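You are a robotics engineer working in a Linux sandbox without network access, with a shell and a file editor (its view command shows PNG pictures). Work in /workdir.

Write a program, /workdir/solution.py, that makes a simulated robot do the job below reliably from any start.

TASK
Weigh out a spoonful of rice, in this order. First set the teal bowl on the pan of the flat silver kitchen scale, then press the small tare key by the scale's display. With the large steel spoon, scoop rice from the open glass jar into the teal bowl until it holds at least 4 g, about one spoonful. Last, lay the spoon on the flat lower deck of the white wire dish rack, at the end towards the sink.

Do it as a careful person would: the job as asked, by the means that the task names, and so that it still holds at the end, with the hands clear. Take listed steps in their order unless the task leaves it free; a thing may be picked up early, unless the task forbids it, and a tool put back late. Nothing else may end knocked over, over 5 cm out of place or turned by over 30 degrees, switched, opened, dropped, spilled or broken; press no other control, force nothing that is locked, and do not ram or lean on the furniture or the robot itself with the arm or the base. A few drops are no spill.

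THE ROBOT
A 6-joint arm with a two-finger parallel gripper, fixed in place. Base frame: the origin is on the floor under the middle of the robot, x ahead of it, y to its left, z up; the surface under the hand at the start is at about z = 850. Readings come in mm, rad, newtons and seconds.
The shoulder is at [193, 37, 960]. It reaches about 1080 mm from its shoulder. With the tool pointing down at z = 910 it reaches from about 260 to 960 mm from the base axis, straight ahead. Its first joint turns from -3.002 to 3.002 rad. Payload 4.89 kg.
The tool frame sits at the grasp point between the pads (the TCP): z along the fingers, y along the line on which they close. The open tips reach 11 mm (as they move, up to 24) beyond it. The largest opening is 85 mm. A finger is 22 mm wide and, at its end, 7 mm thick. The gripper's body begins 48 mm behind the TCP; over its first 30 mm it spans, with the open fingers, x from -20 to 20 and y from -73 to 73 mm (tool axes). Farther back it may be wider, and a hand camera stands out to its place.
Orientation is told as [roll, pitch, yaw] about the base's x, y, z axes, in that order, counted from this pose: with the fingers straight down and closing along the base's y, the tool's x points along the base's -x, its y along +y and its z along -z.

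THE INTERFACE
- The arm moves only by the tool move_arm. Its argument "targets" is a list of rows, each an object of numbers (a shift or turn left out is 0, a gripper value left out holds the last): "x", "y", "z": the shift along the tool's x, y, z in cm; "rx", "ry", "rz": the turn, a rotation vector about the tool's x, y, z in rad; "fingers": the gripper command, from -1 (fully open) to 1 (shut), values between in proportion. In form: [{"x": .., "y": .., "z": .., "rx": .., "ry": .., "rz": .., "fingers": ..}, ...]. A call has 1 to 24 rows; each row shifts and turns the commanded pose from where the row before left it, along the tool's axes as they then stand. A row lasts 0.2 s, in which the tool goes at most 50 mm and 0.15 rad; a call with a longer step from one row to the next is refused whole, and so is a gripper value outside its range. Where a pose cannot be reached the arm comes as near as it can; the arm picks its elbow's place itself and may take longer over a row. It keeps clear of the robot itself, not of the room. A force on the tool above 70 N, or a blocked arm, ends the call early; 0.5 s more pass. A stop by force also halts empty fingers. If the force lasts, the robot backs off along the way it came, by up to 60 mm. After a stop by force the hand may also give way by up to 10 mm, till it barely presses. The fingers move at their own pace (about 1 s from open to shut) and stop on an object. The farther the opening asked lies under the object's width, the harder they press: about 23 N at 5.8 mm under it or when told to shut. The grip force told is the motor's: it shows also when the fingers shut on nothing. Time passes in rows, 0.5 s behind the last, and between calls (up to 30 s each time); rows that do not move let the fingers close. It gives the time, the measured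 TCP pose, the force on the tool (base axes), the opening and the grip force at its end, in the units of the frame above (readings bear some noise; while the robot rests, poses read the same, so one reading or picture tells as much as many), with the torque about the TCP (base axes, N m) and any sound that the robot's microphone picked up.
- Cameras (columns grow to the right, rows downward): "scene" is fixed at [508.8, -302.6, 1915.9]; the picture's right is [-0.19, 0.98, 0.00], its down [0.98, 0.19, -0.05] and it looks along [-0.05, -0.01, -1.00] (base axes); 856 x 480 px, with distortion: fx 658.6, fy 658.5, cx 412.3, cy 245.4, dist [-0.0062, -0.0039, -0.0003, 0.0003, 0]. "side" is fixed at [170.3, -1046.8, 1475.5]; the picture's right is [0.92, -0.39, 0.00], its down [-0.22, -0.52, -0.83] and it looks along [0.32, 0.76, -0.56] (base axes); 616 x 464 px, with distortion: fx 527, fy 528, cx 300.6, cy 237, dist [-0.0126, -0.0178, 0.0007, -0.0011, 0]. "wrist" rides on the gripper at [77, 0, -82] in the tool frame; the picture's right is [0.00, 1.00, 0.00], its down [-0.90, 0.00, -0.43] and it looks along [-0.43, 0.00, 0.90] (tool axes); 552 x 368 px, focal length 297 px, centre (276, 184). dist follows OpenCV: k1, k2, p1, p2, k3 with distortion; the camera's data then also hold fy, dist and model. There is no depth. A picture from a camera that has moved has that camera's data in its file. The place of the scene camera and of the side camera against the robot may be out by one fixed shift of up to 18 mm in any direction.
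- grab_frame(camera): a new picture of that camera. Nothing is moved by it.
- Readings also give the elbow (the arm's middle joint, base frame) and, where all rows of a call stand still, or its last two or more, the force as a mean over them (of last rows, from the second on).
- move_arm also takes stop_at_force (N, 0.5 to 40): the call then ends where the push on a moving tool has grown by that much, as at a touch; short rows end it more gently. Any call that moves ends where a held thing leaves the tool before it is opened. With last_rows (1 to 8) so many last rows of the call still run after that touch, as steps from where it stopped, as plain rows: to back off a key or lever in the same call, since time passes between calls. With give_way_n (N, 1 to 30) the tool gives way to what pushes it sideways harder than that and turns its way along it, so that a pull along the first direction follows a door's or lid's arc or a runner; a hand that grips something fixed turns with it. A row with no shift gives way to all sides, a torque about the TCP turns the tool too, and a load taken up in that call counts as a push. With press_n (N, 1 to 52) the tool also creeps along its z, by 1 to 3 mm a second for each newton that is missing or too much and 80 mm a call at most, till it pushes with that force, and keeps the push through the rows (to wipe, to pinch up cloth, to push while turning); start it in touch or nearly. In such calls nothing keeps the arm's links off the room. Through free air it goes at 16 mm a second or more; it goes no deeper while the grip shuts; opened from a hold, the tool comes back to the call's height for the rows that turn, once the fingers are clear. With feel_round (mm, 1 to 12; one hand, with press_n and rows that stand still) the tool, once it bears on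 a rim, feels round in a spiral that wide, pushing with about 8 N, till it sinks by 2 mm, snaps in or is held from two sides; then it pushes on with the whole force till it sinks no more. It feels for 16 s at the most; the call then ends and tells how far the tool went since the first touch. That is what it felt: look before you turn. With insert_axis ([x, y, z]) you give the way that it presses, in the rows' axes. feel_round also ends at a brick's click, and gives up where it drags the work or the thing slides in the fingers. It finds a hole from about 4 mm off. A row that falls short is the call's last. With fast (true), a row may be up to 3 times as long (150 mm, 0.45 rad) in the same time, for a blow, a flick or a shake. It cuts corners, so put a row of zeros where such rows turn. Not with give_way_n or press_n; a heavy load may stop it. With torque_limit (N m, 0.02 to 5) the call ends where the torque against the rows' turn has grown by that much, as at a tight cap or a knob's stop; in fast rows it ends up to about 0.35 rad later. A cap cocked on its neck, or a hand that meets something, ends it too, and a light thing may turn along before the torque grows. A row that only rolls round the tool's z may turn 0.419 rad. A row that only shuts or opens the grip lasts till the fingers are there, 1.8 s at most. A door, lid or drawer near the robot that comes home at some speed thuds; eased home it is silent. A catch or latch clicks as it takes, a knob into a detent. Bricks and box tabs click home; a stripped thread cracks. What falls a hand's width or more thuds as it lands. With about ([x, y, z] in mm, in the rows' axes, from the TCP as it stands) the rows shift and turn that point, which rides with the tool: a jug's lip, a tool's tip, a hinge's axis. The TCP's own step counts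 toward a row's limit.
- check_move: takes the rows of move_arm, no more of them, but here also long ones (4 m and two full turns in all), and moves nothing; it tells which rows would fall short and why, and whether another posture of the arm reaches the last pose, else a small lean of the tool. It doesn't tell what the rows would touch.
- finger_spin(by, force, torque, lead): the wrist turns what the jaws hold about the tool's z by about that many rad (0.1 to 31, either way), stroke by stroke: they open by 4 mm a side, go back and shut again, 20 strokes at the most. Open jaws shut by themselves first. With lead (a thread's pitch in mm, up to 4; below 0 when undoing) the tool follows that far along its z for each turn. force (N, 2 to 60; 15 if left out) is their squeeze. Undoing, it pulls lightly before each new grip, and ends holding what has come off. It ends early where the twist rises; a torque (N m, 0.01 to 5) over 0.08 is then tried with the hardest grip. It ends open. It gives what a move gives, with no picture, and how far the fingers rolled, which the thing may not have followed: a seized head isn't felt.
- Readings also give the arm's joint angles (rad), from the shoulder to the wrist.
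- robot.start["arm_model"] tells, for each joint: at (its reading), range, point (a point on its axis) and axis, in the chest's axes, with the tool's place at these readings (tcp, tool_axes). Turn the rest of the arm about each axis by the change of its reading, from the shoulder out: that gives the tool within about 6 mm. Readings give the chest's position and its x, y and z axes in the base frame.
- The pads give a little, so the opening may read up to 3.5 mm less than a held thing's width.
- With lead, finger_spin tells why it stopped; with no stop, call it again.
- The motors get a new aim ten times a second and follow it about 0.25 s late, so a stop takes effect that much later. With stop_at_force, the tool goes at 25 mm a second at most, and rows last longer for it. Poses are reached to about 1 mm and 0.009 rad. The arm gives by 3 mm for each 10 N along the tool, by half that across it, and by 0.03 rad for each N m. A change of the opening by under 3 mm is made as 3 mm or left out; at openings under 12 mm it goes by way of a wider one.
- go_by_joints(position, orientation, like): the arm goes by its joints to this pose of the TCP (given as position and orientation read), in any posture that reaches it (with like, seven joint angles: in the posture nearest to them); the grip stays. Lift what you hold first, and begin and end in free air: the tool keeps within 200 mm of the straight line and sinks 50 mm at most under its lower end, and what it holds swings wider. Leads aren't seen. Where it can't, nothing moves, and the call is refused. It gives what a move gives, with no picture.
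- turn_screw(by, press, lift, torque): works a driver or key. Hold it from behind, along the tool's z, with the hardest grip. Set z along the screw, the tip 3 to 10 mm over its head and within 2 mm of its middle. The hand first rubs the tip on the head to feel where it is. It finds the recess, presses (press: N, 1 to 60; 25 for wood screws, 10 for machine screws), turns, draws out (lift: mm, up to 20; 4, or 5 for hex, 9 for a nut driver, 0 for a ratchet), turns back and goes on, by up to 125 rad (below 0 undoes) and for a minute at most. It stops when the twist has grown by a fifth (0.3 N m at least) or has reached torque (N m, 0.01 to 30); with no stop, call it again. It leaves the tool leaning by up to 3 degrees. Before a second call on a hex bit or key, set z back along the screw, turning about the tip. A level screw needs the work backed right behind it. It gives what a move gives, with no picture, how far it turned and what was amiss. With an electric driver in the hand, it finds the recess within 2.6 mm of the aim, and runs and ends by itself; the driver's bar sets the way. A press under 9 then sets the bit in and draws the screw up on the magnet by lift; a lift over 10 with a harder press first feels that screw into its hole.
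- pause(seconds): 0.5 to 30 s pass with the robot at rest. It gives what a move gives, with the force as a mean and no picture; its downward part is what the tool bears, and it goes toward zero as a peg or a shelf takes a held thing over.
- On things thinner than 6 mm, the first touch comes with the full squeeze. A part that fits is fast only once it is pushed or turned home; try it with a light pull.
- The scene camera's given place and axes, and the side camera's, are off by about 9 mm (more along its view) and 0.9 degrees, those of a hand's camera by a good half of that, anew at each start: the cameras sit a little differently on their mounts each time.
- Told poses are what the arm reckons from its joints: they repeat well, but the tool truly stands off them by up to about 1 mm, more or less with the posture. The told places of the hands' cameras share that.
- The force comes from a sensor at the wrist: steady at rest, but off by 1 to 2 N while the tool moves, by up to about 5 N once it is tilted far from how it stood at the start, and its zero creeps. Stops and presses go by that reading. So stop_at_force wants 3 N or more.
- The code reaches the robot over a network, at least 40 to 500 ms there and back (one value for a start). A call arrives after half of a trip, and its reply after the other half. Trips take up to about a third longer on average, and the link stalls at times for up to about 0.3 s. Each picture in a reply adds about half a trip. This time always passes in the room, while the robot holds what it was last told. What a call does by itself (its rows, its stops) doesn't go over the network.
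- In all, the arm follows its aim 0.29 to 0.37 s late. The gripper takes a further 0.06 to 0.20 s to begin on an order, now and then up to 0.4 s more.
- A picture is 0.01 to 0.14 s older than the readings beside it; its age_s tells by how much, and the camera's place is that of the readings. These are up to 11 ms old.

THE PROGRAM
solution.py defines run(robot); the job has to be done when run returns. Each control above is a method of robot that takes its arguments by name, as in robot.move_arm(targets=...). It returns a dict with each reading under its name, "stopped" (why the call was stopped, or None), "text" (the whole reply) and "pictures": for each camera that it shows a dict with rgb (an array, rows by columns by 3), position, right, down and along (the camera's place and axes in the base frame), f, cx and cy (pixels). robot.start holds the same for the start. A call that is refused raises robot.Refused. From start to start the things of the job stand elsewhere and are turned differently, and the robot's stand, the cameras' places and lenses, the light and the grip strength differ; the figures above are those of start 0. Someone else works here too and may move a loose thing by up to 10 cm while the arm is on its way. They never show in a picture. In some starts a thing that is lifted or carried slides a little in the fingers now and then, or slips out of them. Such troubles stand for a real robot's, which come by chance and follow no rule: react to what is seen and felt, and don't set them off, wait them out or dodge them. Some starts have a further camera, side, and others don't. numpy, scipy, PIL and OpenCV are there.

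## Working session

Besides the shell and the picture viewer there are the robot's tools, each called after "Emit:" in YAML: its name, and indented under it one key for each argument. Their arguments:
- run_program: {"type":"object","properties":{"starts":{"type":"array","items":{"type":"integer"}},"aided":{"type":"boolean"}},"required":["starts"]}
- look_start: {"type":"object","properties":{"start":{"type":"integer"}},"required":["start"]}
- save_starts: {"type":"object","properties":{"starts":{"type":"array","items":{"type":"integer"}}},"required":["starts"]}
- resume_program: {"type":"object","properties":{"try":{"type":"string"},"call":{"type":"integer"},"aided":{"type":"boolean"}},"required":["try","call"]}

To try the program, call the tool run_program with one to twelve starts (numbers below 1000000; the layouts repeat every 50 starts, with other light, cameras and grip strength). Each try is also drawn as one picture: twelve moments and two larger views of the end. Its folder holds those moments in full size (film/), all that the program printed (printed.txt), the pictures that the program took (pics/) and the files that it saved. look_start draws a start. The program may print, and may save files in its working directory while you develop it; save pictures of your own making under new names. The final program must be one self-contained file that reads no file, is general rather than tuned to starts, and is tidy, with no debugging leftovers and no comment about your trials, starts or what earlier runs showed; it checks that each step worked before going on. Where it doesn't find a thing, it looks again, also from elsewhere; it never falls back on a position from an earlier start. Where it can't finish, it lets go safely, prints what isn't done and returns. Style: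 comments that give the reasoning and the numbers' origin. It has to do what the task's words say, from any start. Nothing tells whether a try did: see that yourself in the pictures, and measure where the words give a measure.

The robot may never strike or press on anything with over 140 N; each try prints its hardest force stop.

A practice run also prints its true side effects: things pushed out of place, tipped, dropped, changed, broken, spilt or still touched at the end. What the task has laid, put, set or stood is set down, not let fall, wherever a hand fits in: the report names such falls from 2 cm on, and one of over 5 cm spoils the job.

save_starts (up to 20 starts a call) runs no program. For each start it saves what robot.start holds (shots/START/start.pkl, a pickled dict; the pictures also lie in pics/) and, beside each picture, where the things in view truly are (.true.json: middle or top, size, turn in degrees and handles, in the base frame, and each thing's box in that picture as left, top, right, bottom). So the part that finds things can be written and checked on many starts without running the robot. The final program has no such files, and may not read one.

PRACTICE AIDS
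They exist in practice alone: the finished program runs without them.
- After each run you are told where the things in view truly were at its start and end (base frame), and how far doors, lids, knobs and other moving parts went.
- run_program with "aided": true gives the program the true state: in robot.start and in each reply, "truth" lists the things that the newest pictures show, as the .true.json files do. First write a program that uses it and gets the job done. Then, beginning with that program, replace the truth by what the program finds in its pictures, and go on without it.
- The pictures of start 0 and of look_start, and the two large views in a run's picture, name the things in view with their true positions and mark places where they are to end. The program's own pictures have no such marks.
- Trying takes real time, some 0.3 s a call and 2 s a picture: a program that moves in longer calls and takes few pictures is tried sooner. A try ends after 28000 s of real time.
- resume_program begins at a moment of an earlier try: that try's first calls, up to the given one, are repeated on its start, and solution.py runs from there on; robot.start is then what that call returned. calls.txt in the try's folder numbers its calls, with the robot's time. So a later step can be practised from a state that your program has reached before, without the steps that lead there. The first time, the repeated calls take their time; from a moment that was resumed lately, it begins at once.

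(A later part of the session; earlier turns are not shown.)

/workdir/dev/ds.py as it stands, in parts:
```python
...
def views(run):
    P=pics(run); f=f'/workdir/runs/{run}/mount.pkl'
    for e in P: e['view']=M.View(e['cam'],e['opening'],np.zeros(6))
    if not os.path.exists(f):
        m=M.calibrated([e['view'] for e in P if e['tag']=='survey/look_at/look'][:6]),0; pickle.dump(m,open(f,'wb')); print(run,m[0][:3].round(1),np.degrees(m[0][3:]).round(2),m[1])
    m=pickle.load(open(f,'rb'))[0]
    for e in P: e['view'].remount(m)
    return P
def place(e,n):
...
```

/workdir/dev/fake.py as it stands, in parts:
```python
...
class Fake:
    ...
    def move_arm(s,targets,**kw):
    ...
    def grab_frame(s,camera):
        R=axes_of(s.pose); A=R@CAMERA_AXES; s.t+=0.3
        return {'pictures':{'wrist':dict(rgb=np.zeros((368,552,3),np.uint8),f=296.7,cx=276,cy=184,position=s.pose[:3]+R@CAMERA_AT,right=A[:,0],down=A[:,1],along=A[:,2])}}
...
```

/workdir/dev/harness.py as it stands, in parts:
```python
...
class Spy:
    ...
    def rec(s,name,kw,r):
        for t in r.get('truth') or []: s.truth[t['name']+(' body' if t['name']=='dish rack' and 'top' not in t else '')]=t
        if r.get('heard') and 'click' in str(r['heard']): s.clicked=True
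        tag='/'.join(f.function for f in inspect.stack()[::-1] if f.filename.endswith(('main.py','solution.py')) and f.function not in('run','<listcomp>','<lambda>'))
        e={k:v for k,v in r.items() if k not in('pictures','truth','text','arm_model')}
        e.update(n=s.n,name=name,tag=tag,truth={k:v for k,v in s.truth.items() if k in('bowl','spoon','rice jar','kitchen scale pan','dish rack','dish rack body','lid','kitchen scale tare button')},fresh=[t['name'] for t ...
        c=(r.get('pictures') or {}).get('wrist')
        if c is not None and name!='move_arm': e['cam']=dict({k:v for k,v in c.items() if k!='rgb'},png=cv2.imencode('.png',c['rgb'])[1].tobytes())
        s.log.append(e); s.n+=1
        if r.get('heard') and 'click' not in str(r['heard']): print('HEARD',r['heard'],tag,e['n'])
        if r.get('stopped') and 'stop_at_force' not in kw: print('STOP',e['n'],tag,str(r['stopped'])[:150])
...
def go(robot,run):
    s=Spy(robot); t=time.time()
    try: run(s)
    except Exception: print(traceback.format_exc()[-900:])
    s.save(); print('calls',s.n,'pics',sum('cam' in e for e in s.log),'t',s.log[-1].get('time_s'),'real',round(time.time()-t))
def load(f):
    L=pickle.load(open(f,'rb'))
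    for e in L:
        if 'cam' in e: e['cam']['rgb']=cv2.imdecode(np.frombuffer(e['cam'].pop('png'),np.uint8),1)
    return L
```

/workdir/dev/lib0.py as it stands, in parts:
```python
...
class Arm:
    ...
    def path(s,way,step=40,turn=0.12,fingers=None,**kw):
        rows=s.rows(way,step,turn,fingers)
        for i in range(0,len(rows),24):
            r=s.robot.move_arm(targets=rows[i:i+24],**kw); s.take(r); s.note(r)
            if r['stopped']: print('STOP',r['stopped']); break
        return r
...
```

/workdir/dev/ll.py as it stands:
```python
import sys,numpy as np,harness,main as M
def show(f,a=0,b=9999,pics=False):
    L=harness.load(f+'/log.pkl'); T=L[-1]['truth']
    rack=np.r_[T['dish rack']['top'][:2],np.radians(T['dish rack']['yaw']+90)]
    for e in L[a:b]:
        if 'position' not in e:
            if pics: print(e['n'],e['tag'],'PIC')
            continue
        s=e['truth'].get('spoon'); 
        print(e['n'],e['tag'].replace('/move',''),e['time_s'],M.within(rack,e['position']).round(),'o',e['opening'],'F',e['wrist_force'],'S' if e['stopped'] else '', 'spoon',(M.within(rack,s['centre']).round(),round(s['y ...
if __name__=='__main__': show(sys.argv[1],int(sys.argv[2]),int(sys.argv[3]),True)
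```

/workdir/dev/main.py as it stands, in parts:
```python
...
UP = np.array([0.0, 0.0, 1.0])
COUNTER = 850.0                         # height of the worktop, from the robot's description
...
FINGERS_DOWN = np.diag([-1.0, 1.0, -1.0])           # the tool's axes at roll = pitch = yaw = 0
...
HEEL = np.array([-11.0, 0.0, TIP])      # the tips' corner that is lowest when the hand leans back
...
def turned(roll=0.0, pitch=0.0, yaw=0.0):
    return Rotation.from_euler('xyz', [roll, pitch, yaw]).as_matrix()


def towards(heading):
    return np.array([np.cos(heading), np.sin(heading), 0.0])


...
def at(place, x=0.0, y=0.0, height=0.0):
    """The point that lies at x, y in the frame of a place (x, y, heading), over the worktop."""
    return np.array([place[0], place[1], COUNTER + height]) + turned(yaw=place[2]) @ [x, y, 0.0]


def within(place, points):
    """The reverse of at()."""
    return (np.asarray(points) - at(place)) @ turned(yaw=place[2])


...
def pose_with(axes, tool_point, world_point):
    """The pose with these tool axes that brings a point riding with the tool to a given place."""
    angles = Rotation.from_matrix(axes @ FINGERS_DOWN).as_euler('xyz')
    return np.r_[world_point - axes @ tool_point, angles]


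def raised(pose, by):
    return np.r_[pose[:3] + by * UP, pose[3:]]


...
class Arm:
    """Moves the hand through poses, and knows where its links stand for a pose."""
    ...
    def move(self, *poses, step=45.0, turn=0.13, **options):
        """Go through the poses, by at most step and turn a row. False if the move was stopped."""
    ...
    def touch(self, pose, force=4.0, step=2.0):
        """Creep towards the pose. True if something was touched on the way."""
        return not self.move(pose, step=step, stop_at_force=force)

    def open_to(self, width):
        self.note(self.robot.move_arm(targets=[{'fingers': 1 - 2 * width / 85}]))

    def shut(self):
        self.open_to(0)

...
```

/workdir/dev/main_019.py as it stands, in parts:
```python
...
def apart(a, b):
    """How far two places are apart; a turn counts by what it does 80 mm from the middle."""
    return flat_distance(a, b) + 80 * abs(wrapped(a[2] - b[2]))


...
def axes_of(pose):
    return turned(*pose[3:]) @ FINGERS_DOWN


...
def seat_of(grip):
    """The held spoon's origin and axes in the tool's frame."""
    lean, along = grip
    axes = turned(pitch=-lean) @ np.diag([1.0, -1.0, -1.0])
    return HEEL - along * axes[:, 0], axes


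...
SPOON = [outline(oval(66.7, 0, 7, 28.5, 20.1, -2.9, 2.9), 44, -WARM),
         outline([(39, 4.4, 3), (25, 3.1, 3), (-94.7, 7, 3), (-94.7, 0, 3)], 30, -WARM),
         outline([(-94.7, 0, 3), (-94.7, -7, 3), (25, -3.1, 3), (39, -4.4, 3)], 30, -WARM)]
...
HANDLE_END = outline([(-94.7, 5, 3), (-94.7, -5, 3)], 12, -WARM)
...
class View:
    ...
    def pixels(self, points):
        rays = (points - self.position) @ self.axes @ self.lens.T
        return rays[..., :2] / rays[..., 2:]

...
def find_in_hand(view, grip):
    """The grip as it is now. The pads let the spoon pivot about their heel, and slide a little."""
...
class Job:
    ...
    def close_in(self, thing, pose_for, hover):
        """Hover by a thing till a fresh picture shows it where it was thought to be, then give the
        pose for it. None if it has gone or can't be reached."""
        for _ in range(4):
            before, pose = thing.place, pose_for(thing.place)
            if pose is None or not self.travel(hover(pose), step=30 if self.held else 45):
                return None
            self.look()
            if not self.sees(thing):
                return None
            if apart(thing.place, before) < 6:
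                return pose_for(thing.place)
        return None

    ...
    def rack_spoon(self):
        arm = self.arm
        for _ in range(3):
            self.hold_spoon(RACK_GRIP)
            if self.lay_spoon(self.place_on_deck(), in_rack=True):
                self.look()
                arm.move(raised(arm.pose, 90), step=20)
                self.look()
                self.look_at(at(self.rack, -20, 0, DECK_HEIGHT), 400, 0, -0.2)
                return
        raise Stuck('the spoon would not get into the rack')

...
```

```bash
cd /workdir/dev && cat > exp_deep.py <<'E'
import numpy as np,main_019 as M
from main_019 import *
def run(robot):
    arm=Arm(robot); T=robot.truth
    arm.open_to(26)
    b=np.arctan2(arm.pose[1],arm.pose[0])
    arm.move(np.r_[420*towards(-0.8)+(COUNTER+340)*UP,0,-0.05,-0.8]); robot.grab_frame(camera='wrist')
    rack=np.r_[T['dish rack']['top'][:2],np.radians(T['dish rack']['yaw']+90)]
    sp=lambda:np.r_[T['spoon']['centre'][:2],np.radians(T['spoon']['yaw'])]
    def pose(place,g): return pose_with(turned(0,g[0],place[2]+np.pi)@FINGERS_DOWN,HEEL,at(place,g[1],0,-g[2]))
    def take(g):
        arm.open_to(26); p=pose(sp(),g); arm.move(raised(p,120),raised(p,40)); p=pose(sp(),g); arm.move(raised(p,10+g[2]),step=15)
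        if g[2]: print('touch',arm.touch(p,4,3),end=' ')
        else: arm.touch(raised(p,-6),4,1.5); arm.move(raised(arm.pose,0.3))
        arm.shut(); arm.move(raised(arm.pose,15),step=10); print('took',g,arm.opening)
    def lay(place,g):
        p=pose(place,g); arm.move(raised(p,14),step=30); t=arm.touch(raised(p,0 if g[2] else -5),3.5,1.5); arm.move(raised(arm.pose,0.5)); arm.open_to(26); arm.move(raised(arm.pose,60),step=15)
        print('laid',t,within(rack,T['spoon']['centre']).round(),T['spoon']['tilt'])
    def swing(g,n):
        for k in range(n):
            pl=np.r_[at(rack,-340,150+120*(k%2))[:2],rack[2]-0.8]
            arm.move(raised(pose(pl,g),60+120*(k%3==1)),step=25)
            if arm.opening<2: print('lost at',k); return False
        return True
    th=-0.5; c=at(rack,-450,180)-(-28)*towards(rack[2]+th); edge=np.r_[c[:2],rack[2]+th]
    g=(0.5,-50,0); take(g); lay(edge,g)
    for g in ((0.97,-64,12),(0.1,-60,10)):
        take(g); arm.move(raised(arm.pose,60))
        if not swing(g,40): return
        arm.move(raised(pose(edge,g),80)); lay(edge,g)
E
cat > ../solution.py <<'E'
import sys; sys.path.insert(0,'/workdir/dev')
import exp_deep,harness
def run(robot): harness.go(robot,exp_deep.run)
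E
sed -i "s/f.filename.endswith(('main.py','solution.py'))/f.filename.endswith(('main.py','solution.py','main_019.py','exp_deep.py'))/" harness.py
```

```text
(no output)
```

Emit:
run_program:
  starts: [4,5]
  aided: true

```text
start 4: the program ran to its end; ended at 48 s after 24 calls; force stops 1, the hardest at 70 N; side effects: spoon on the floor; rice jar is still touched; spoon was dropped, not set down; spoon was let fall 81 cm into its place; picture: runs/020_start4/film.png
truly, at the start (base frame, mm): bowl middle [591.0, -130.0, 880.0], turned -118.0 degrees; kitchen scale pan top [218.0, -536.0, 868.0], turned -140.0 degrees; kitchen scale tare button middle [109.0, -491.0, 869.0], slid to -0.0 (shut 0.0, open 2.0); spoon middle [431.0, -229.0, 853.0], turned -140.0 degrees; rice jar middle [321.0, -369.0, 924.0], turned 175.0 degrees; dish rack top [597.0, -603.0, 901.0], turned -140.0 degrees; hob power key middle [96.0, -622.0, 856.0], slid to -0.0 (shut 0.0, open 2.0); back ring key middle [54.0, -657.0, 856.0], slid to -0.0 (shut 0.0, open 2.0); kitchen scale middle [206.0, -522.0, 859.0], turned -140.0 degrees; front ring key middle [12.0, -692.0, 856.0], slid to -0.0 (shut 0.0, open 2.0); hob minus key middle [-30.0, -727.0, 856.0], slid to -0.0 (shut 0.0, open 2.0); hob plus key middle [-72.0, -763.0, 856.0], slid to -0.0 (shut 0.0, open 2.0)
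truly, at the end (base frame, mm): bowl middle [591.0, -130.0, 880.0], turned -118.0 degrees; kitchen scale pan top [218.0, -536.0, 868.0], turned -140.0 degrees; kitchen scale tare button middle [109.0, -491.0, 869.0], slid to -0.0 (shut 0.0, open 2.0); spoon middle [329.0, -142.0, 3.0], turned 50.0 degrees; rice jar middle [321.0, -369.0, 924.0], turned 175.0 degrees; dish rack top [597.0, -603.0, 901.0], turned -140.0 degrees; lid middle [514.0, -408.0, 858.0], turned 130.0 degrees; kitchen scale middle [206.0, -522.0, 859.0], turned -140.0 degrees
truly, parts that move: kitchen scale tare button slides from 0 (shut) to 2 (open) mm: -0 at the start, -0 to -0 on the way, -0 at the end; hob power key slides from 0 (shut) to 2 (open) mm: -0 at the start, -0 to -0 on the way, -0 at the end; back ring key slides from 0 (shut) to 2 (open) mm: -0 at the start, -0 to -0 on the way, -0 at the end; front ring key slides from 0 (shut) to 2 (open) mm: -0 at the start, -0 to -0 on the way, -0 at the end; hob minus key slides from 0 (shut) to 2 (open) mm: -0 at the start, -0 to -0 on the way, -0 at the end; hob plus key slides from 0 (shut) to 2 (open) mm: -0 at the start, -0 to -0 on the way, -0 at the end; left sink cupboard door turns from 0 (shut) to 88 (open) degrees: 0 at the start, 0 to 0 on the way, 0 at the end; right sink cupboard door turns from 0 (shut) to 100 (open) degrees: 0 at the start, 0 to 0 on the way, 0 at the end
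took (0.5, -50, 0) 12.2
STOP 11 lay/move stopped in row 9: the held thing left the tool; the commanded pose is now the measured one
HEARD thud, thud lay/open_to 14
laid False [-525.   91. -847.] 0
touch False took (0.97, -64, 12) 0.0
STOP 24 swing/move stopped in row 6: the force on the tool passed its limit at 70 N (the readings are from after the stop); the commanded pose is now the measured one
lost at 0
calls 25 pics 2 t 48.3 real 74

start 5: the program ran to its end; ended at 39 s after 23 calls; force stops 0; side effects: none; picture: runs/020_start5/film.png
truly, at the start (base frame, mm): bowl middle [704.0, -119.0, 880.0], turned -123.0 degrees; kitchen scale pan top [264.0, -576.0, 868.0], turned -140.0 degrees; kitchen scale tare button middle [155.0, -532.0, 869.0], slid to -0.0 (shut 0.0, open 2.0); spoon middle [477.0, -270.0, 853.0], turned -140.0 degrees; rice jar middle [440.0, -485.0, 924.0], turned -162.0 degrees; dish rack top [643.0, -643.0, 901.0], turned -140.0 degrees; lid middle [560.0, -448.0, 858.0], turned 130.0 degrees
truly, at the end (base frame, mm): bowl middle [704.0, -118.0, 880.0], turned -123.0 degrees; kitchen scale pan top [264.0, -576.0, 868.0], turned -140.0 degrees; kitchen scale tare button middle [155.0, -532.0, 869.0], slid to -0.0 (shut 0.0, open 2.0); spoon middle [528.0, -309.0, 853.0], turned -137.0 degrees; rice jar middle [440.0, -485.0, 924.0], turned -162.0 degrees; dish rack top [643.0, -643.0, 901.0], turned -140.0 degrees; lid middle [560.0, -448.0, 858.0], turned 130.0 degrees
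truly, parts that move: kitchen scale tare button slides from 0 (shut) to 2 (open) mm: -0 at the start, -0 to -0 on the way, -0 at the end; left sink cupboard door turns from 0 (shut) to 88 (open) degrees: 0 at the start, 0 to 0 on the way, 0 at the end; tap spout turns from -28 (shut) to 28 (open) degrees: 0 at the start, 0 to 0 on the way, 0 at the end
took (0.5, -50, 0) 0.0
laid False [-330.  127.    3.] 0
touch True took (0.97, -64, 12) 0.0
lost at 0
calls 24 pics 2 t 38.6 real 58
```

```bash
cd /workdir/dev && python3 ll.py ../runs/020_start4 1 15; python3 ll.py ../runs/020_start5 1 12; python3 inh.py 017_start4 017_start5 017_start6 017_start7 014_start2 014_start4 014_start5 015_start4
```

```text
1 open_to 1.9 [-413. -379.  342.] o 26.2 F [-0.1, -0.1, 0.2]  spoon (array([-393.,  113.,    3.]), -90, 0)
2 move 4.4 [-427.  -39.  340.] o 26.2 F [-0.6, -0.4, 0.6]  spoon (array([-393.,  113.,    3.]), -90, 0)
3  PIC
4 take/open_to 5.9 [-427.  -40.  340.] o 26.2 F [-0.5, -0.4, 0.4]  spoon (array([-393.,  113.,    3.]), -90, 0)
5 take 9.8 [-393.  166.   67.] o 26.2 F [-1.1, 0.8, 0.5]  spoon (array([-393.,  113.,    3.]), -90, 0)
6 take 11.3 [-393.  165.   36.] o 26.2 F [-1.3, 1.1, -0.1]  spoon (array([-393.,  113.,    3.]), -90, 0)
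7 take/touch 13.9 [-393.  165.   26.] o 26.2 F [-1.8, 0.9, 0.9] S spoon (array([-393.,  113.,    3.]), -90, 0)
8 take 15.0 [-393.  165.   26.] o 26.2 F [-1.8, 0.9, 0.6]  spoon (array([-393.,  113.,    3.]), -90, 0)
9 take/shut/open_to 16.7 [-393.  165.   27.] o 12.2 F [-2.0, 0.8, 1.9]  spoon (array([-393.,  113.,    3.]), -90, 0)
10 take 18.0 [-394.  165.   42.] o 12.2 F [-2.0, 0.7, -0.9]  spoon (array([-393.,  113.,   18.]), -90, 0)
11 lay 20.9 [-471.  191.   41.] o 0.0 F [-0.3, 1.0, 0.5] S spoon (array([-424.,  162.,    3.]), -33, 0)
12 lay/touch 24.5 [-471.  191.   21.] o 0.0 F [-0.3, 1.3, 1.7]  spoon (array([-429.,  163.,   14.]), -37, 27)
13 lay 25.6 [-471.  191.   22.] o 0.0 F [-0.3, 1.4, 1.6]  spoon (array([-429.,  163.,   14.]), -37, 27)
14 lay/open_to 27.1 [-471.  191.   22.] o 25.9 F [-0.1, 1.5, 0.7]  spoon (array([-526.,   92., -843.]), 98, 6)
1 open_to 1.8 [-463.   70.  313.] o 26.4 F [0.1, 0.0, 0.1]  spoon (array([-392.,  113.,    3.]), -90, 0)
2 move 3.9 [-487.  -49.  341.] o 26.4 F [0.2, -0.1, -0.1]  spoon (array([-392.,  113.,    3.]), -90, 0)
3  PIC
4 take/open_to 5.0 [-487.  -49.  341.] o 26.4 F [0.6, 0.0, -0.5]  spoon (array([-392.,  113.,    3.]), -90, 0)
5 take 8.8 [-392.  164.   66.] o 26.4 F [-0.4, -0.3, -0.2]  spoon (array([-360.,  120.,    3.]), -89, 0)
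6 take 10.1 [-361.  172.   36.] o 26.4 F [-1.1, 0.9, -0.8]  spoon (array([-330.,  127.,    3.]), -87, 0)
7 take/touch 12.7 [-362.  172.   26.] o 26.4 F [-1.6, 0.2, -0.4] S spoon (array([-330.,  127.,    3.]), -87, 0)
8 take 13.6 [-362.  172.   26.] o 26.4 F [-1.3, 0.2, -0.8]  spoon (array([-330.,  127.,    3.]), -87, 0)
9 take/shut/open_to 15.3 [-362.  172.   26.] o 0.0 F [-1.1, 0.2, -0.6]  spoon (array([-330.,  127.,    3.]), -87, 0)
10 take 16.5 [-362.  172.   42.] o 0.0 F [-0.7, 0.3, -1.4]  spoon (array([-330.,  127.,    3.]), -87, 0)
11 lay 19.0 [-471.  191.   40.] o 0.0 F [-0.2, 0.4, -0.2]  spoon (array([-330.,  127.,    3.]), -87, 0)
017_start4 
  GRIP 56:a56 heel -64.5,0.4 dip-0 o12.2 t92| 59:a59 heel -64.1,-0.2 dip73 o12.2 t99| 61:a63 heel -64.0,0.7 dip17 o12.2 t105| 65:a66 heel -64.7,0.4 dip82 o12.2 t115| 70:a71 heel -65.3,1.0 dip85 o12.2 t124| 82:a73 heel -68.9,0.5 dip53 o12.2 t168| 86:a71 heel -68.5,1.0 dip15 o12.2 t175| 88:a58 heel -69.0,0.9 dip3 o12.2 t177| 89:a55 heel -69.2,0.8 dip0 o12.2 t180| 
  GRIP 102:a6 heel -45.2,0.3 dip0 o12.2 t202| 105:a6 heel -44.9,2.2 dip0 o12.2 t209| 108:a7 heel -45.0,-0.3 dip0 o12.2 t216|
017_start5 
  GRIP 54:a55 heel -64.6,0.1 dip-0 o12.0 t83| 57:a58 heel -63.7,0.0 dip73 o12.0 t89| 63:a62 heel -63.6,1.1 dip78 o12.0 t105| 69:a68 heel -63.9,0.1 dip22 o12.0 t119| 73:a71 heel -66.5,1.3 dip51 o12.0 t133| 76:a74 heel -66.8,0.5 dip29 o12.0 t141| 77:a101 heel -33.8,-10.2 dip45 o12.4 t145|
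017_start6 
  GRIP 54:a56 heel -64.3,-0.2 dip-0 o12.0 t81| 57:a61 heel -65.6,-0.1 dip59 o12.0 t88| 64:a68 heel -65.1,-0.9 dip87 o12.0 t105| 74:a73 heel -66.0,-0.6 dip53 o12.0 t132| 78:a101 heel -33.0,-11.9 dip45 o12.8 t145|
017_start7 
  GRIP 54:a17 heel -15.4,0.2 dip-0 o12.1 t80| 57:a11 heel -15.4,3.0 dip-6 o12.1 t87| 61:a17 heel -16.6,0.4 dip-0 o12.1 t92| 
  GRIP 74:a56 heel -63.5,-0.3 dip-0 o12.1 t113| 88:a65 heel -63.6,0.2 dip79 o12.1 t142| 89:a68 heel -64.0,0.3 dip22 o12.1 t148| 98:a74 heel -63.7,0.3 dip89 o12.1 t179| 102:a76 heel -63.5,0.2 dip49 o12.1 t187| 104:a72 heel -64.1,0.6 dip16 o12.1 t190| 106:a60 heel -64.5,-0.7 dip4 o12.1 t192| 107:a55 heel -65.1,0.1 dip0 o12.1 t194| 
  GRIP 120:a6 heel -44.5,0.1 dip0 o12.1 t214| 125:a10 heel -43.5,0.1 dip4 o12.1 t224| 126:a6 heel -43.5,-0.8 dip0 o12.1 t227|
014_start2 
  GRIP 54:a17 heel -15.0,-0.6 dip-0 o12.0 t94| 
  GRIP 73:a56 heel -64.2,-0.4 dip0 o12.0 t128| 76:a58 heel -63.2,-0.6 dip73 o12.0 t136| 84:a61 heel -64.1,-0.1 dip71 o12.0 t149| 93:a56 heel -64.9,-0.0 dip-0 o12.0 t163| 
  GRIP 106:a29 heel 7.6,-0.1 dip0 o12.0 t187|
014_start4 
  GRIP 54:a55 heel -64.2,0.4 dip-0 o12.2 t91| 57:a60 heel -64.2,0.1 dip74 o12.2 t98| 74:a56 heel -64.8,0.6 dip-0 o12.2 t124| 
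  GRIP 87:a29 heel 7.6,0.6 dip-0 o12.2 t147|
014_start5 
  GRIP 54:a56 heel -64.0,0.3 dip-0 o12.0 t81| 69:a60 heel -63.1,0.1 dip33 o12.0 t104| 71:a64 heel -63.4,1.0 dip9 o12.0 t107| 73:a60 heel -63.7,0.3 dip4 o12.0 t108| 74:a56 heel -63.6,0.3 dip-0 o12.0 t111| 
  GRIP 87:a29 heel 7.3,0.6 dip-0 o12.0 t131|
015_start4 
  GRIP 0:a29 heel 8.4,0.5 dip-0 o12.2 t149| 7:a31 heel 8.3,2.2 dip2 o12.2 t168| 13:a37 heel 8.5,2.9 dip9 o11.2 t174|
```

```bash
cd /workdir/dev && python3 - <<'E'
s=open('exp_deep.py').read()
s=s.replace("""p=pose(sp(),g); arm.move(raised(p,10+g[2]),step=15)
""","""
        for _ in range(3):
            p=pose(sp(),g); arm.move(raised(p,10+g[2]),step=15)
            if np.linalg.norm(p-pose(sp(),g))<2: break
""")
s=s.replace("arm.shut(); arm.move(raised(arm.pose,15),step=10); print('took',g,arm.opening)","arm.shut(); arm.move(raised(arm.pose,15 if g[2] else 3),step=10); print('took',g,arm.opening)")
s=s.replace("p=pose(place,g); arm.move(raised(p,14),step=30); t=","p=pose(place,g); arm.move(raised(p,14 if g[2] else 3.5),step=20); t=arm.opening>2 and ")
s=s.replace("    g=(0.5,-50,0); take(g); lay(edge,g)\n","""    for _ in range(4):
        g=(0.5,-50,0); take(g); lay(edge,g)
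        if apart(sp(),edge)<8: break
    else: return
""")
s=s.replace("        take(g); arm.move(raised(arm.pose,60))\n","        take(g)\n        if arm.opening<2: return\n        arm.move(raised(arm.pose,60))\n")
open('exp_deep.py','w').write(s)
E
cat > inh2.py <<'E'
"""the held spoon's true seat over a run: lean, and where the heel is in the spoon's frame"""
import harness,sys,numpy as np
from main_019 import *
for r in sys.argv[1:]:
    L=harness.load(f'../runs/{r}/log.pkl'); out=[]; last=None; lean=None
    for e in L:
        if 'position' not in e or 'spoon' not in e['fresh']: continue
        if not(9<e['opening']<14) or e['tag'].startswith('set_bowl'): lean=None; continue
        pose=np.r_[e['position'],e['orientation']]; R=axes_of(pose); t=e['truth']['spoon']
        if lean is None: x=R.T@towards(np.radians(t['yaw'])); lean=np.arctan2(x[2],x[0]); out.append('\n  GRIP'); c0=None
        c=R.T@(np.array(t['centre'])-pose[:3]); Ls=lean+np.linspace(-0.4,0.4,401); A=[turned(pitch=-l)@np.diag([1.,-1,-1]) for l in Ls]
        if c0 is None: c0=(A[200].T@(HEEL-c))[2]
        err=[abs(np.degrees(np.arccos(np.clip((R@a)[2,2],-1,1)))-t['tilt'])+0.03*np.degrees(abs(l-lean))+0.002*((a.T@(HEEL-c))[2]-c0)**2 for a,l in zip(A,Ls)]
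        k=np.argmin(err); lean=Ls[k]; h=A[k].T@(HEEL-c)+[0,0,3]; cur=np.r_[np.degrees(lean),h[0],h[2]]
        if last is None or np.abs(cur-last).max()>1.6: out.append(f"{e['n']}:a{cur[0]:.0f} {h[0]:.1f},{h[2]:.1f} o{e['opening']} t{e['time_s']:.0f}|"); last=cur
    print(r,*out)
E
```

```text
(no output)
```

Emit:
run_program:
  starts: [4,5]
  aided: true

```text
start 4: the program ran to its end; ended at 173 s after 87 calls; force stops 0; side effects: none; picture: runs/021_start4/film.png
truly, at the start (base frame, mm): bowl middle [591.0, -130.0, 880.0], turned -118.0 degrees; kitchen scale pan top [218.0, -536.0, 868.0], turned -140.0 degrees; kitchen scale tare button middle [109.0, -491.0, 869.0], slid to -0.0 (shut 0.0, open 2.0); spoon middle [431.0, -229.0, 853.0], turned -140.0 degrees; rice jar middle [321.0, -369.0, 924.0], turned 175.0 degrees; dish rack top [597.0, -603.0, 901.0], turned -140.0 degrees; hob power key middle [96.0, -622.0, 856.0], slid to -0.0 (shut 0.0, open 2.0); back ring key middle [54.0, -657.0, 856.0], slid to -0.0 (shut 0.0, open 2.0); kitchen scale middle [206.0, -522.0, 859.0], turned -140.0 degrees; front ring key middle [12.0, -692.0, 856.0], slid to -0.0 (shut 0.0, open 2.0); hob minus key middle [-30.0, -727.0, 856.0], slid to -0.0 (shut 0.0, open 2.0); hob plus key middle [-72.0, -763.0, 856.0], slid to -0.0 (shut 0.0, open 2.0)
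truly, at the end (base frame, mm): bowl middle [677.0, -86.0, 880.0], turned -127.0 degrees; kitchen scale pan top [218.0, -536.0, 868.0], turned -140.0 degrees; kitchen scale tare button middle [109.0, -491.0, 869.0], slid to -0.0 (shut 0.0, open 2.0); spoon middle [490.0, -250.0, 853.0], turned -96.0 degrees; rice jar middle [321.0, -369.0, 924.0], turned 175.0 degrees; dish rack top [597.0, -603.0, 901.0], turned -140.0 degrees; lid middle [514.0, -408.0, 858.0], turned 130.0 degrees
truly, parts that move: kitchen scale tare button slides from 0 (shut) to 2 (open) mm: -0 at the start, -0 to -0 on the way, -0 at the end; hob power key slides from 0 (shut) to 2 (open) mm: -0 at the start, -0 to -0 on the way, -0 at the end; back ring key slides from 0 (shut) to 2 (open) mm: -0 at the start, -0 to -0 on the way, -0 at the end; front ring key slides from 0 (shut) to 2 (open) mm: -0 at the start, -0 to -0 on the way, -0 at the end; hob minus key slides from 0 (shut) to 2 (open) mm: -0 at the start, -0 to -0 on the way, -0 at the end; hob plus key slides from 0 (shut) to 2 (open) mm: -0 at the start, -0 to -0 on the way, -0 at the end; left sink cupboard door turns from 0 (shut) to 88 (open) degrees: 0 at the start, 0 to 0 on the way, 0 at the end; tap spout turns from -28 (shut) to 28 (open) degrees: 0 at the start, 0 to 0 on the way, 0 at the end
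took (0.5, -50, 0) 12.2
laid True [-425.  167.    3.] 0
touch False took (0.97, -64, 12) 12.2
laid True [-425.  166.    3.] 0
touch True took (0.1, -60, 10) 12.2
HEARD thud swing/move 87
STOP 87 swing/move stopped in row 7: the held thing left the tool; the commanded pose is now the measured one
lost at 10
calls 88 pics 2 t 173.4 real 443

start 5: the program ran to its end; ended at 136 s after 76 calls; force stops 0; side effects: spoon was let fall 4 cm into its place; picture: runs/021_start5/film.png
truly, at the start (base frame, mm): bowl middle [704.0, -119.0, 880.0], turned -123.0 degrees; kitchen scale pan top [264.0, -576.0, 868.0], turned -140.0 degrees; kitchen scale tare button middle [155.0, -532.0, 869.0], slid to -0.0 (shut 0.0, open 2.0); spoon middle [477.0, -270.0, 853.0], turned -140.0 degrees; rice jar middle [440.0, -485.0, 924.0], turned -162.0 degrees; dish rack top [643.0, -643.0, 901.0], turned -140.0 degrees; lid middle [560.0, -448.0, 858.0], turned 130.0 degrees
truly, at the end (base frame, mm): bowl middle [719.0, -111.0, 880.0], turned -124.0 degrees; kitchen scale pan top [264.0, -576.0, 868.0], turned -140.0 degrees; kitchen scale tare button middle [155.0, -532.0, 869.0], slid to -0.0 (shut 0.0, open 2.0); spoon middle [494.0, -205.0, 853.0], turned -65.0 degrees; rice jar middle [440.0, -485.0, 924.0], turned -162.0 degrees; dish rack top [643.0, -643.0, 901.0], turned -140.0 degrees; lid middle [560.0, -448.0, 858.0], turned 130.0 degrees; kitchen scale middle [252.0, -562.0, 859.0], turned -140.0 degrees
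truly, parts that move: kitchen scale tare button slides from 0 (shut) to 2 (open) mm: -0 at the start, -0 to -0 on the way, -0 at the end; left sink cupboard door turns from 0 (shut) to 88 (open) degrees: 0 at the start, 0 to 0 on the way, 0 at the end; tap spout turns from -28 (shut) to 28 (open) degrees: 0 at the start, 0 to 0 on the way, 0 at the end
took (0.5, -50, 0) 12.0
laid True [-425.  166.    3.] 0
touch False took (0.97, -64, 12) 12.0
laid False [-425.  166.    3.] 0
touch True took (0.1, -60, 10) 12.0
STOP 75 move stopped in row 2: the held thing left the tool; the commanded pose is now the measured one
lost at 0
calls 77 pics 2 t 136.2 real 275
```

```bash
cd /workdir/dev && python3 inh2.py 021_start4 021_start5
```

```text
021_start4 
  GRIP 9:a28 -49.8,0.5 o12.2 t17| 
  GRIP 20:a56 -64.2,-12.0 o12.2 t36| 22:a58 -64.6,-12.1 o12.2 t38| 33:a63 -62.4,-13.0 o12.2 t62| 39:a65 -62.7,-12.1 o12.2 t75| 46:a66 -62.2,-12.3 o12.2 t90| 64:a63 -63.6,-12.4 o12.2 t129| 65:a56 -64.3,-11.8 o12.2 t132| 
  GRIP 74:a6 -60.0,0.3 o12.2 t147| 81:a8 -59.8,0.1 o12.2 t160|
021_start5 
  GRIP 9:a28 -50.5,0.3 o12.0 t15| 
  GRIP 20:a56 -63.9,-12.2 o12.0 t32| 26:a58 -63.4,-12.0 o12.0 t42| 37:a61 -61.8,-13.5 o12.0 t64| 49:a64 -61.5,-12.4 o12.0 t88| 50:a69 -59.7,-13.8 o12.0 t90| 61:a73 -59.0,-13.1 o12.0 t112| 64:a63 -61.8,-14.4 o12.0 t117| 65:a55 -64.6,-12.5 o12.0 t120| 
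  GRIP 73:a6 -60.1,-2.8 o12.0 t132|
```

```bash
cd /workdir/dev && python3 ll.py ../runs/021_start4 62 90 | cut -c1-150; python3 ll.py ../runs/021_start5 64 80 | cut -c1-150
```

```text
62 swing 125.2 [-394.  326.   70.] o 12.2 F [-2.3, 2.7, 0.6]  spoon (array([-340.,  271.,   51.]), -46, 11)
63 move 126.9 [-494.  204.   91.] o 12.2 F [-0.5, 3.2, 0.4]  spoon (array([-426.,  166.,   71.]), -29, 12)
64 lay 128.6 [-493.  205.   26.] o 12.2 F [-1.8, 4.1, 3.6]  spoon (array([-424.,  167.,   12.]), -29, 6)
65 lay/touch 132.0 [-493.  203.   11.] o 12.2 F [-1.3, 3.0, 1.7] S spoon (array([-425.,  166.,    3.]), -28, 0)
66 lay 133.1 [-493.  203.   12.] o 12.2 F [-0.8, 2.6, 2.1]  spoon (array([-425.,  166.,    4.]), -28, 0)
67 lay/open_to 134.6 [-493.  203.   11.] o 25.6 F [-1.5, 3.2, 1.0]  spoon (array([-425.,  166.,    3.]), -28, 0)
68 lay 136.3 [-493.  203.   72.] o 25.6 F [-1.2, 2.5, 0.7]  spoon (array([-425.,  166.,    3.]), -28, 0)
69 take/open_to 137.5 [-493.  203.   72.] o 25.6 F [-1.2, 2.5, 0.7]  spoon (array([-425.,  166.,    3.]), -28, 0)
70 take 140.2 [-471.  190.   55.] o 25.6 F [-0.2, -0.4, -0.1]  spoon (array([-386.,  133.,    3.]), -29, 0)
71 take 141.9 [-430.  158.   36.] o 25.6 F [-0.7, 0.5, 0.5]  spoon (array([-360.,  110.,    3.]), -29, 0)
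72 take 143.4 [-406.  135.   35.] o 25.6 F [-0.2, 0.3, -0.3]  spoon (array([-360.,  110.,    3.]), -29, 0)
73 take/touch 145.4 [-405.  135.   25.] o 25.6 F [-0.7, -0.2, 0.9] S spoon (array([-360.,  110.,    3.]), -29, 0)
74 take/shut/open_to 147.1 [-405.  135.   25.] o 12.2 F [-0.8, 0.1, 1.3]  spoon (array([-360.,  110.,    3.]), -29, 0)
75 take 148.4 [-405.  135.   40.] o 12.2 F [0.0, 0.1, -0.5]  spoon (array([-360.,  110.,   17.]), -29, 0)
76 move 149.7 [-406.  136.  101.] o 12.2 F [-0.5, 0.2, -0.9]  spoon (array([-362.,  110.,   79.]), -29, 0)
77 swing 151.2 [-375.  187.   75.] o 12.2 F [-0.6, -0.2, -0.4]  spoon (array([-340.,  151.,   53.]), -46, 0)
78 swing 153.5 [-376.  306.  195.] o 12.2 F [-0.4, 0.2, -0.9]  spoon (array([-341.,  269.,  173.]), -46, 0)
79 swing 155.8 [-375.  187.   75.] o 12.2 F [-0.6, 0.4, -0.3]  spoon (array([-340.,  151.,   53.]), -46, 0)
80 swing 157.8 [-376.  307.   75.] o 12.2 F [-0.2, -0.2, -0.9]  spoon (array([-340.,  271.,   53.]), -45, 0)
81 swing 160.0 [-376.  187.  195.] o 12.2 F [-0.1, 0.1, -0.2]  spoon (array([-340.,  150.,  171.]), -46, 2)
82 swing 162.5 [-377.  308.   76.] o 12.2 F [-0.3, -0.3, -0.7]  spoon (array([-341.,  270.,   52.]), -46, 2)
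83 swing 164.4 [-376.  187.   75.] o 12.2 F [0.2, 0.3, -0.2]  spoon (array([-340.,  150.,   50.]), -46, 2)
84 swing 166.7 [-376.  307.  195.] o 12.2 F [-0.2, 0.1, -0.5]  spoon (array([-340.,  270.,  171.]), -46, 2)
85 swing 169.0 [-375.  187.   75.] o 12.2 F [-0.3, 0.3, -0.4]  spoon (array([-339.,  150.,   51.]), -46, 1)
86 swing 170.9 [-377.  307.   75.] o 12.2 F [-0.2, 0.4, -0.5]  spoon (array([-341.,  270.,   51.]), -45, 2)
87 swing 173.4 [-376.  186.  196.] o 0.0 F [0.4, 0.3, -0.2] S spoon (array([-339.,  145.,    3.]), -46, 0)
64 lay 117.3 [-494.  204.   26.] o 12.0 F [0.6, 1.7, 3.4]  spoon (array([-426.,  166.,   13.]), -29, 7)
65 lay/touch 120.3 [-493.  203.   10.] o 12.0 F [0.3, 1.2, 1.9]  spoon (array([-425.,  166.,    3.]), -29, 0)
66 lay 121.2 [-493.  203.   11.] o 12.0 F [0.3, 0.3, 1.7]  spoon (array([-425.,  166.,    3.]), -29, 0)
67 lay/open_to 122.6 [-493.  203.   10.] o 25.6 F [0.1, 1.0, 0.6]  spoon (array([-425.,  166.,    3.]), -29, 0)
68 lay 124.1 [-494.  203.   70.] o 26.0 F [0.7, 0.7, 0.8]  spoon (array([-425.,  166.,    3.]), -29, 0)
69 take/open_to 125.0 [-493.  203.   70.] o 26.0 F [0.8, 0.5, 0.8]  spoon (array([-425.,  166.,    3.]), -29, 0)
70 take 127.6 [-470.  191.   55.] o 25.6 F [0.0, -0.1, -0.1]  spoon (array([-425.,  166.,    3.]), -29, 0)
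71 take 128.7 [-470.  191.   35.] o 25.6 F [-0.5, 0.2, -0.3]  spoon (array([-425.,  166.,    3.]), -29, 0)
72 take/touch 130.7 [-470.  191.   22.] o 25.6 F [-0.8, 0.0, 0.8] S spoon (array([-425.,  166.,    3.]), -29, 0)
73 take/shut/open_to 132.2 [-470.  191.   22.] o 12.0 F [-0.2, -0.4, 0.3]  spoon (array([-425.,  166.,    3.]), -29, 0)
74 take 133.4 [-470.  191.   37.] o 12.0 F [-0.7, 0.8, -2.2]  spoon (array([-425.,  165.,   18.]), -29, 0)
75 move 134.6 [-470.  191.   97.] o 0.0 F [-0.5, 0.0, -1.4] S spoon (array([-431.,  167.,    3.]), -15, 0)
76 swing 136.2 [-376.  187.   75.] o 0.0 F [-0.4, -0.4, -0.8]  spoon (array([-431.,  167.,    3.]), -15, 0)
```

```bash
cd /workdir && tail -3 runs/021_start4/calls.txt | cut -c1-200; cat > solution.py <<'E'
def run(robot):
    robot.pause(seconds=3)
    robot.move_arm(targets=[{'fingers':-1}])
    robot.pause(seconds=3)
E
```

```text
85 169.0 s move_arm
86 170.9 s move_arm
87 173.4 s move_arm
```

Emit:
resume_program:
  try: "021_start4"
  call: 87
  aided: true

```text
start 4: the program ran to its end; ended at 183 s after 3 calls; force stops 0; side effects: none; picture: runs/022_start4/film.png
truly, at the start (base frame, mm): bowl middle [591.0, -130.0, 880.0], turned -118.0 degrees; kitchen scale pan top [218.0, -536.0, 868.0], turned -140.0 degrees; kitchen scale tare button middle [109.0, -491.0, 869.0], slid to -0.0 (shut 0.0, open 2.0); spoon middle [431.0, -229.0, 853.0], turned -140.0 degrees; rice jar middle [321.0, -369.0, 924.0], turned 175.0 degrees; dish rack top [597.0, -603.0, 901.0], turned -140.0 degrees; hob power key middle [96.0, -622.0, 856.0], slid to -0.0 (shut 0.0, open 2.0); back ring key middle [54.0, -657.0, 856.0], slid to -0.0 (shut 0.0, open 2.0); kitchen scale middle [206.0, -522.0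, 859.0], turned -140.0 degrees; front ring key middle [12.0, -692.0, 856.0], slid to -0.0 (shut 0.0, open 2.0); hob minus key middle [-30.0, -727.0, 856.0], slid to -0.0 (shut 0.0, open 2.0); hob plus key middle [-72.0, -763.0, 856.0], slid to -0.0 (shut 0.0, open 2.0)
truly, at the end (base frame, mm): bowl middle [677.0, -86.0, 880.0], turned -127.0 degrees; kitchen scale pan top [218.0, -536.0, 868.0], turned -140.0 degrees; kitchen scale tare button middle [109.0, -491.0, 869.0], slid to -0.0 (shut 0.0, open 2.0); spoon middle [490.0, -250.0, 853.0], turned -96.0 degrees; rice jar middle [321.0, -369.0, 924.0], turned 175.0 degrees; dish rack top [597.0, -603.0, 901.0], turned -140.0 degrees; lid middle [514.0, -408.0, 858.0], turned 130.0 degrees
truly, parts that move: kitchen scale tare button slides from 0 (shut) to 2 (open) mm: -0 at the start, -0 to -0 on the way, -0 at the end; hob power key slides from 0 (shut) to 2 (open) mm: -0 at the start, -0 to -0 on the way, -0 at the end; back ring key slides from 0 (shut) to 2 (open) mm: -0 at the start, -0 to -0 on the way, -0 at the end; front ring key slides from 0 (shut) to 2 (open) mm: -0 at the start, -0 to -0 on the way, -0 at the end; hob minus key slides from 0 (shut) to 2 (open) mm: -0 at the start, -0 to -0 on the way, -0 at the end; hob plus key slides from 0 (shut) to 2 (open) mm: -0 at the start, -0 to -0 on the way, -0 at the end; tap spout turns from -28 (shut) to 28 (open) degrees: 0 at the start, 0 to 0 on the way, 0 at the end
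```

```bash
cd /workdir/dev && cat > /tmp/o.py <<'E'
import sys; sys.path.insert(0,'/workdir/dev')
import ds,numpy as np,cv2,main_019 as M
from main_019 import *
ims=[]
for run,n,g in (('019_start4',58,(1.029,-63.5)),('019_start4',66,(0.97,-63.3)),('019_start4',188,(1.0,-63.5)),('019_start8',58,(0.972,-64.1))):
    e=[e for e in ds.views(run) if e['n']==n][0]; v=e['view']; k=3
    im=cv2.resize(v.rgb[:,:,::-1],None,fx=k,fy=k,interpolation=cv2.INTER_CUBIC)
    for gg,col in ((g,(0,0,255)),(find_in_hand(v,g)[0],(255,0,0))):
        o,A=seat_of(gg); p=np.vstack([*SPOON,HANDLE_END])[:,:3]@A.T+o
        for u in v.pixels(v.tool[0]+p@v.tool[1].T): cv2.circle(im,tuple(int(x) for x in ((u+0.5)*k-0.5)*8),12,col,-1,cv2.LINE_AA,3)
    ims.append(im[:,215*k:335*k])
cv2.imwrite('/workdir/dev/m1.png',np.hstack(ims))
E
python3 /tmp/o.py
```

```text
019_start4 [  2.1   1.2 -11.2] [0.34 0.15 0.48] 0
019_start8 [-1.7 -2.   1.2] [-0.22  0.42 -0.02] 0
```

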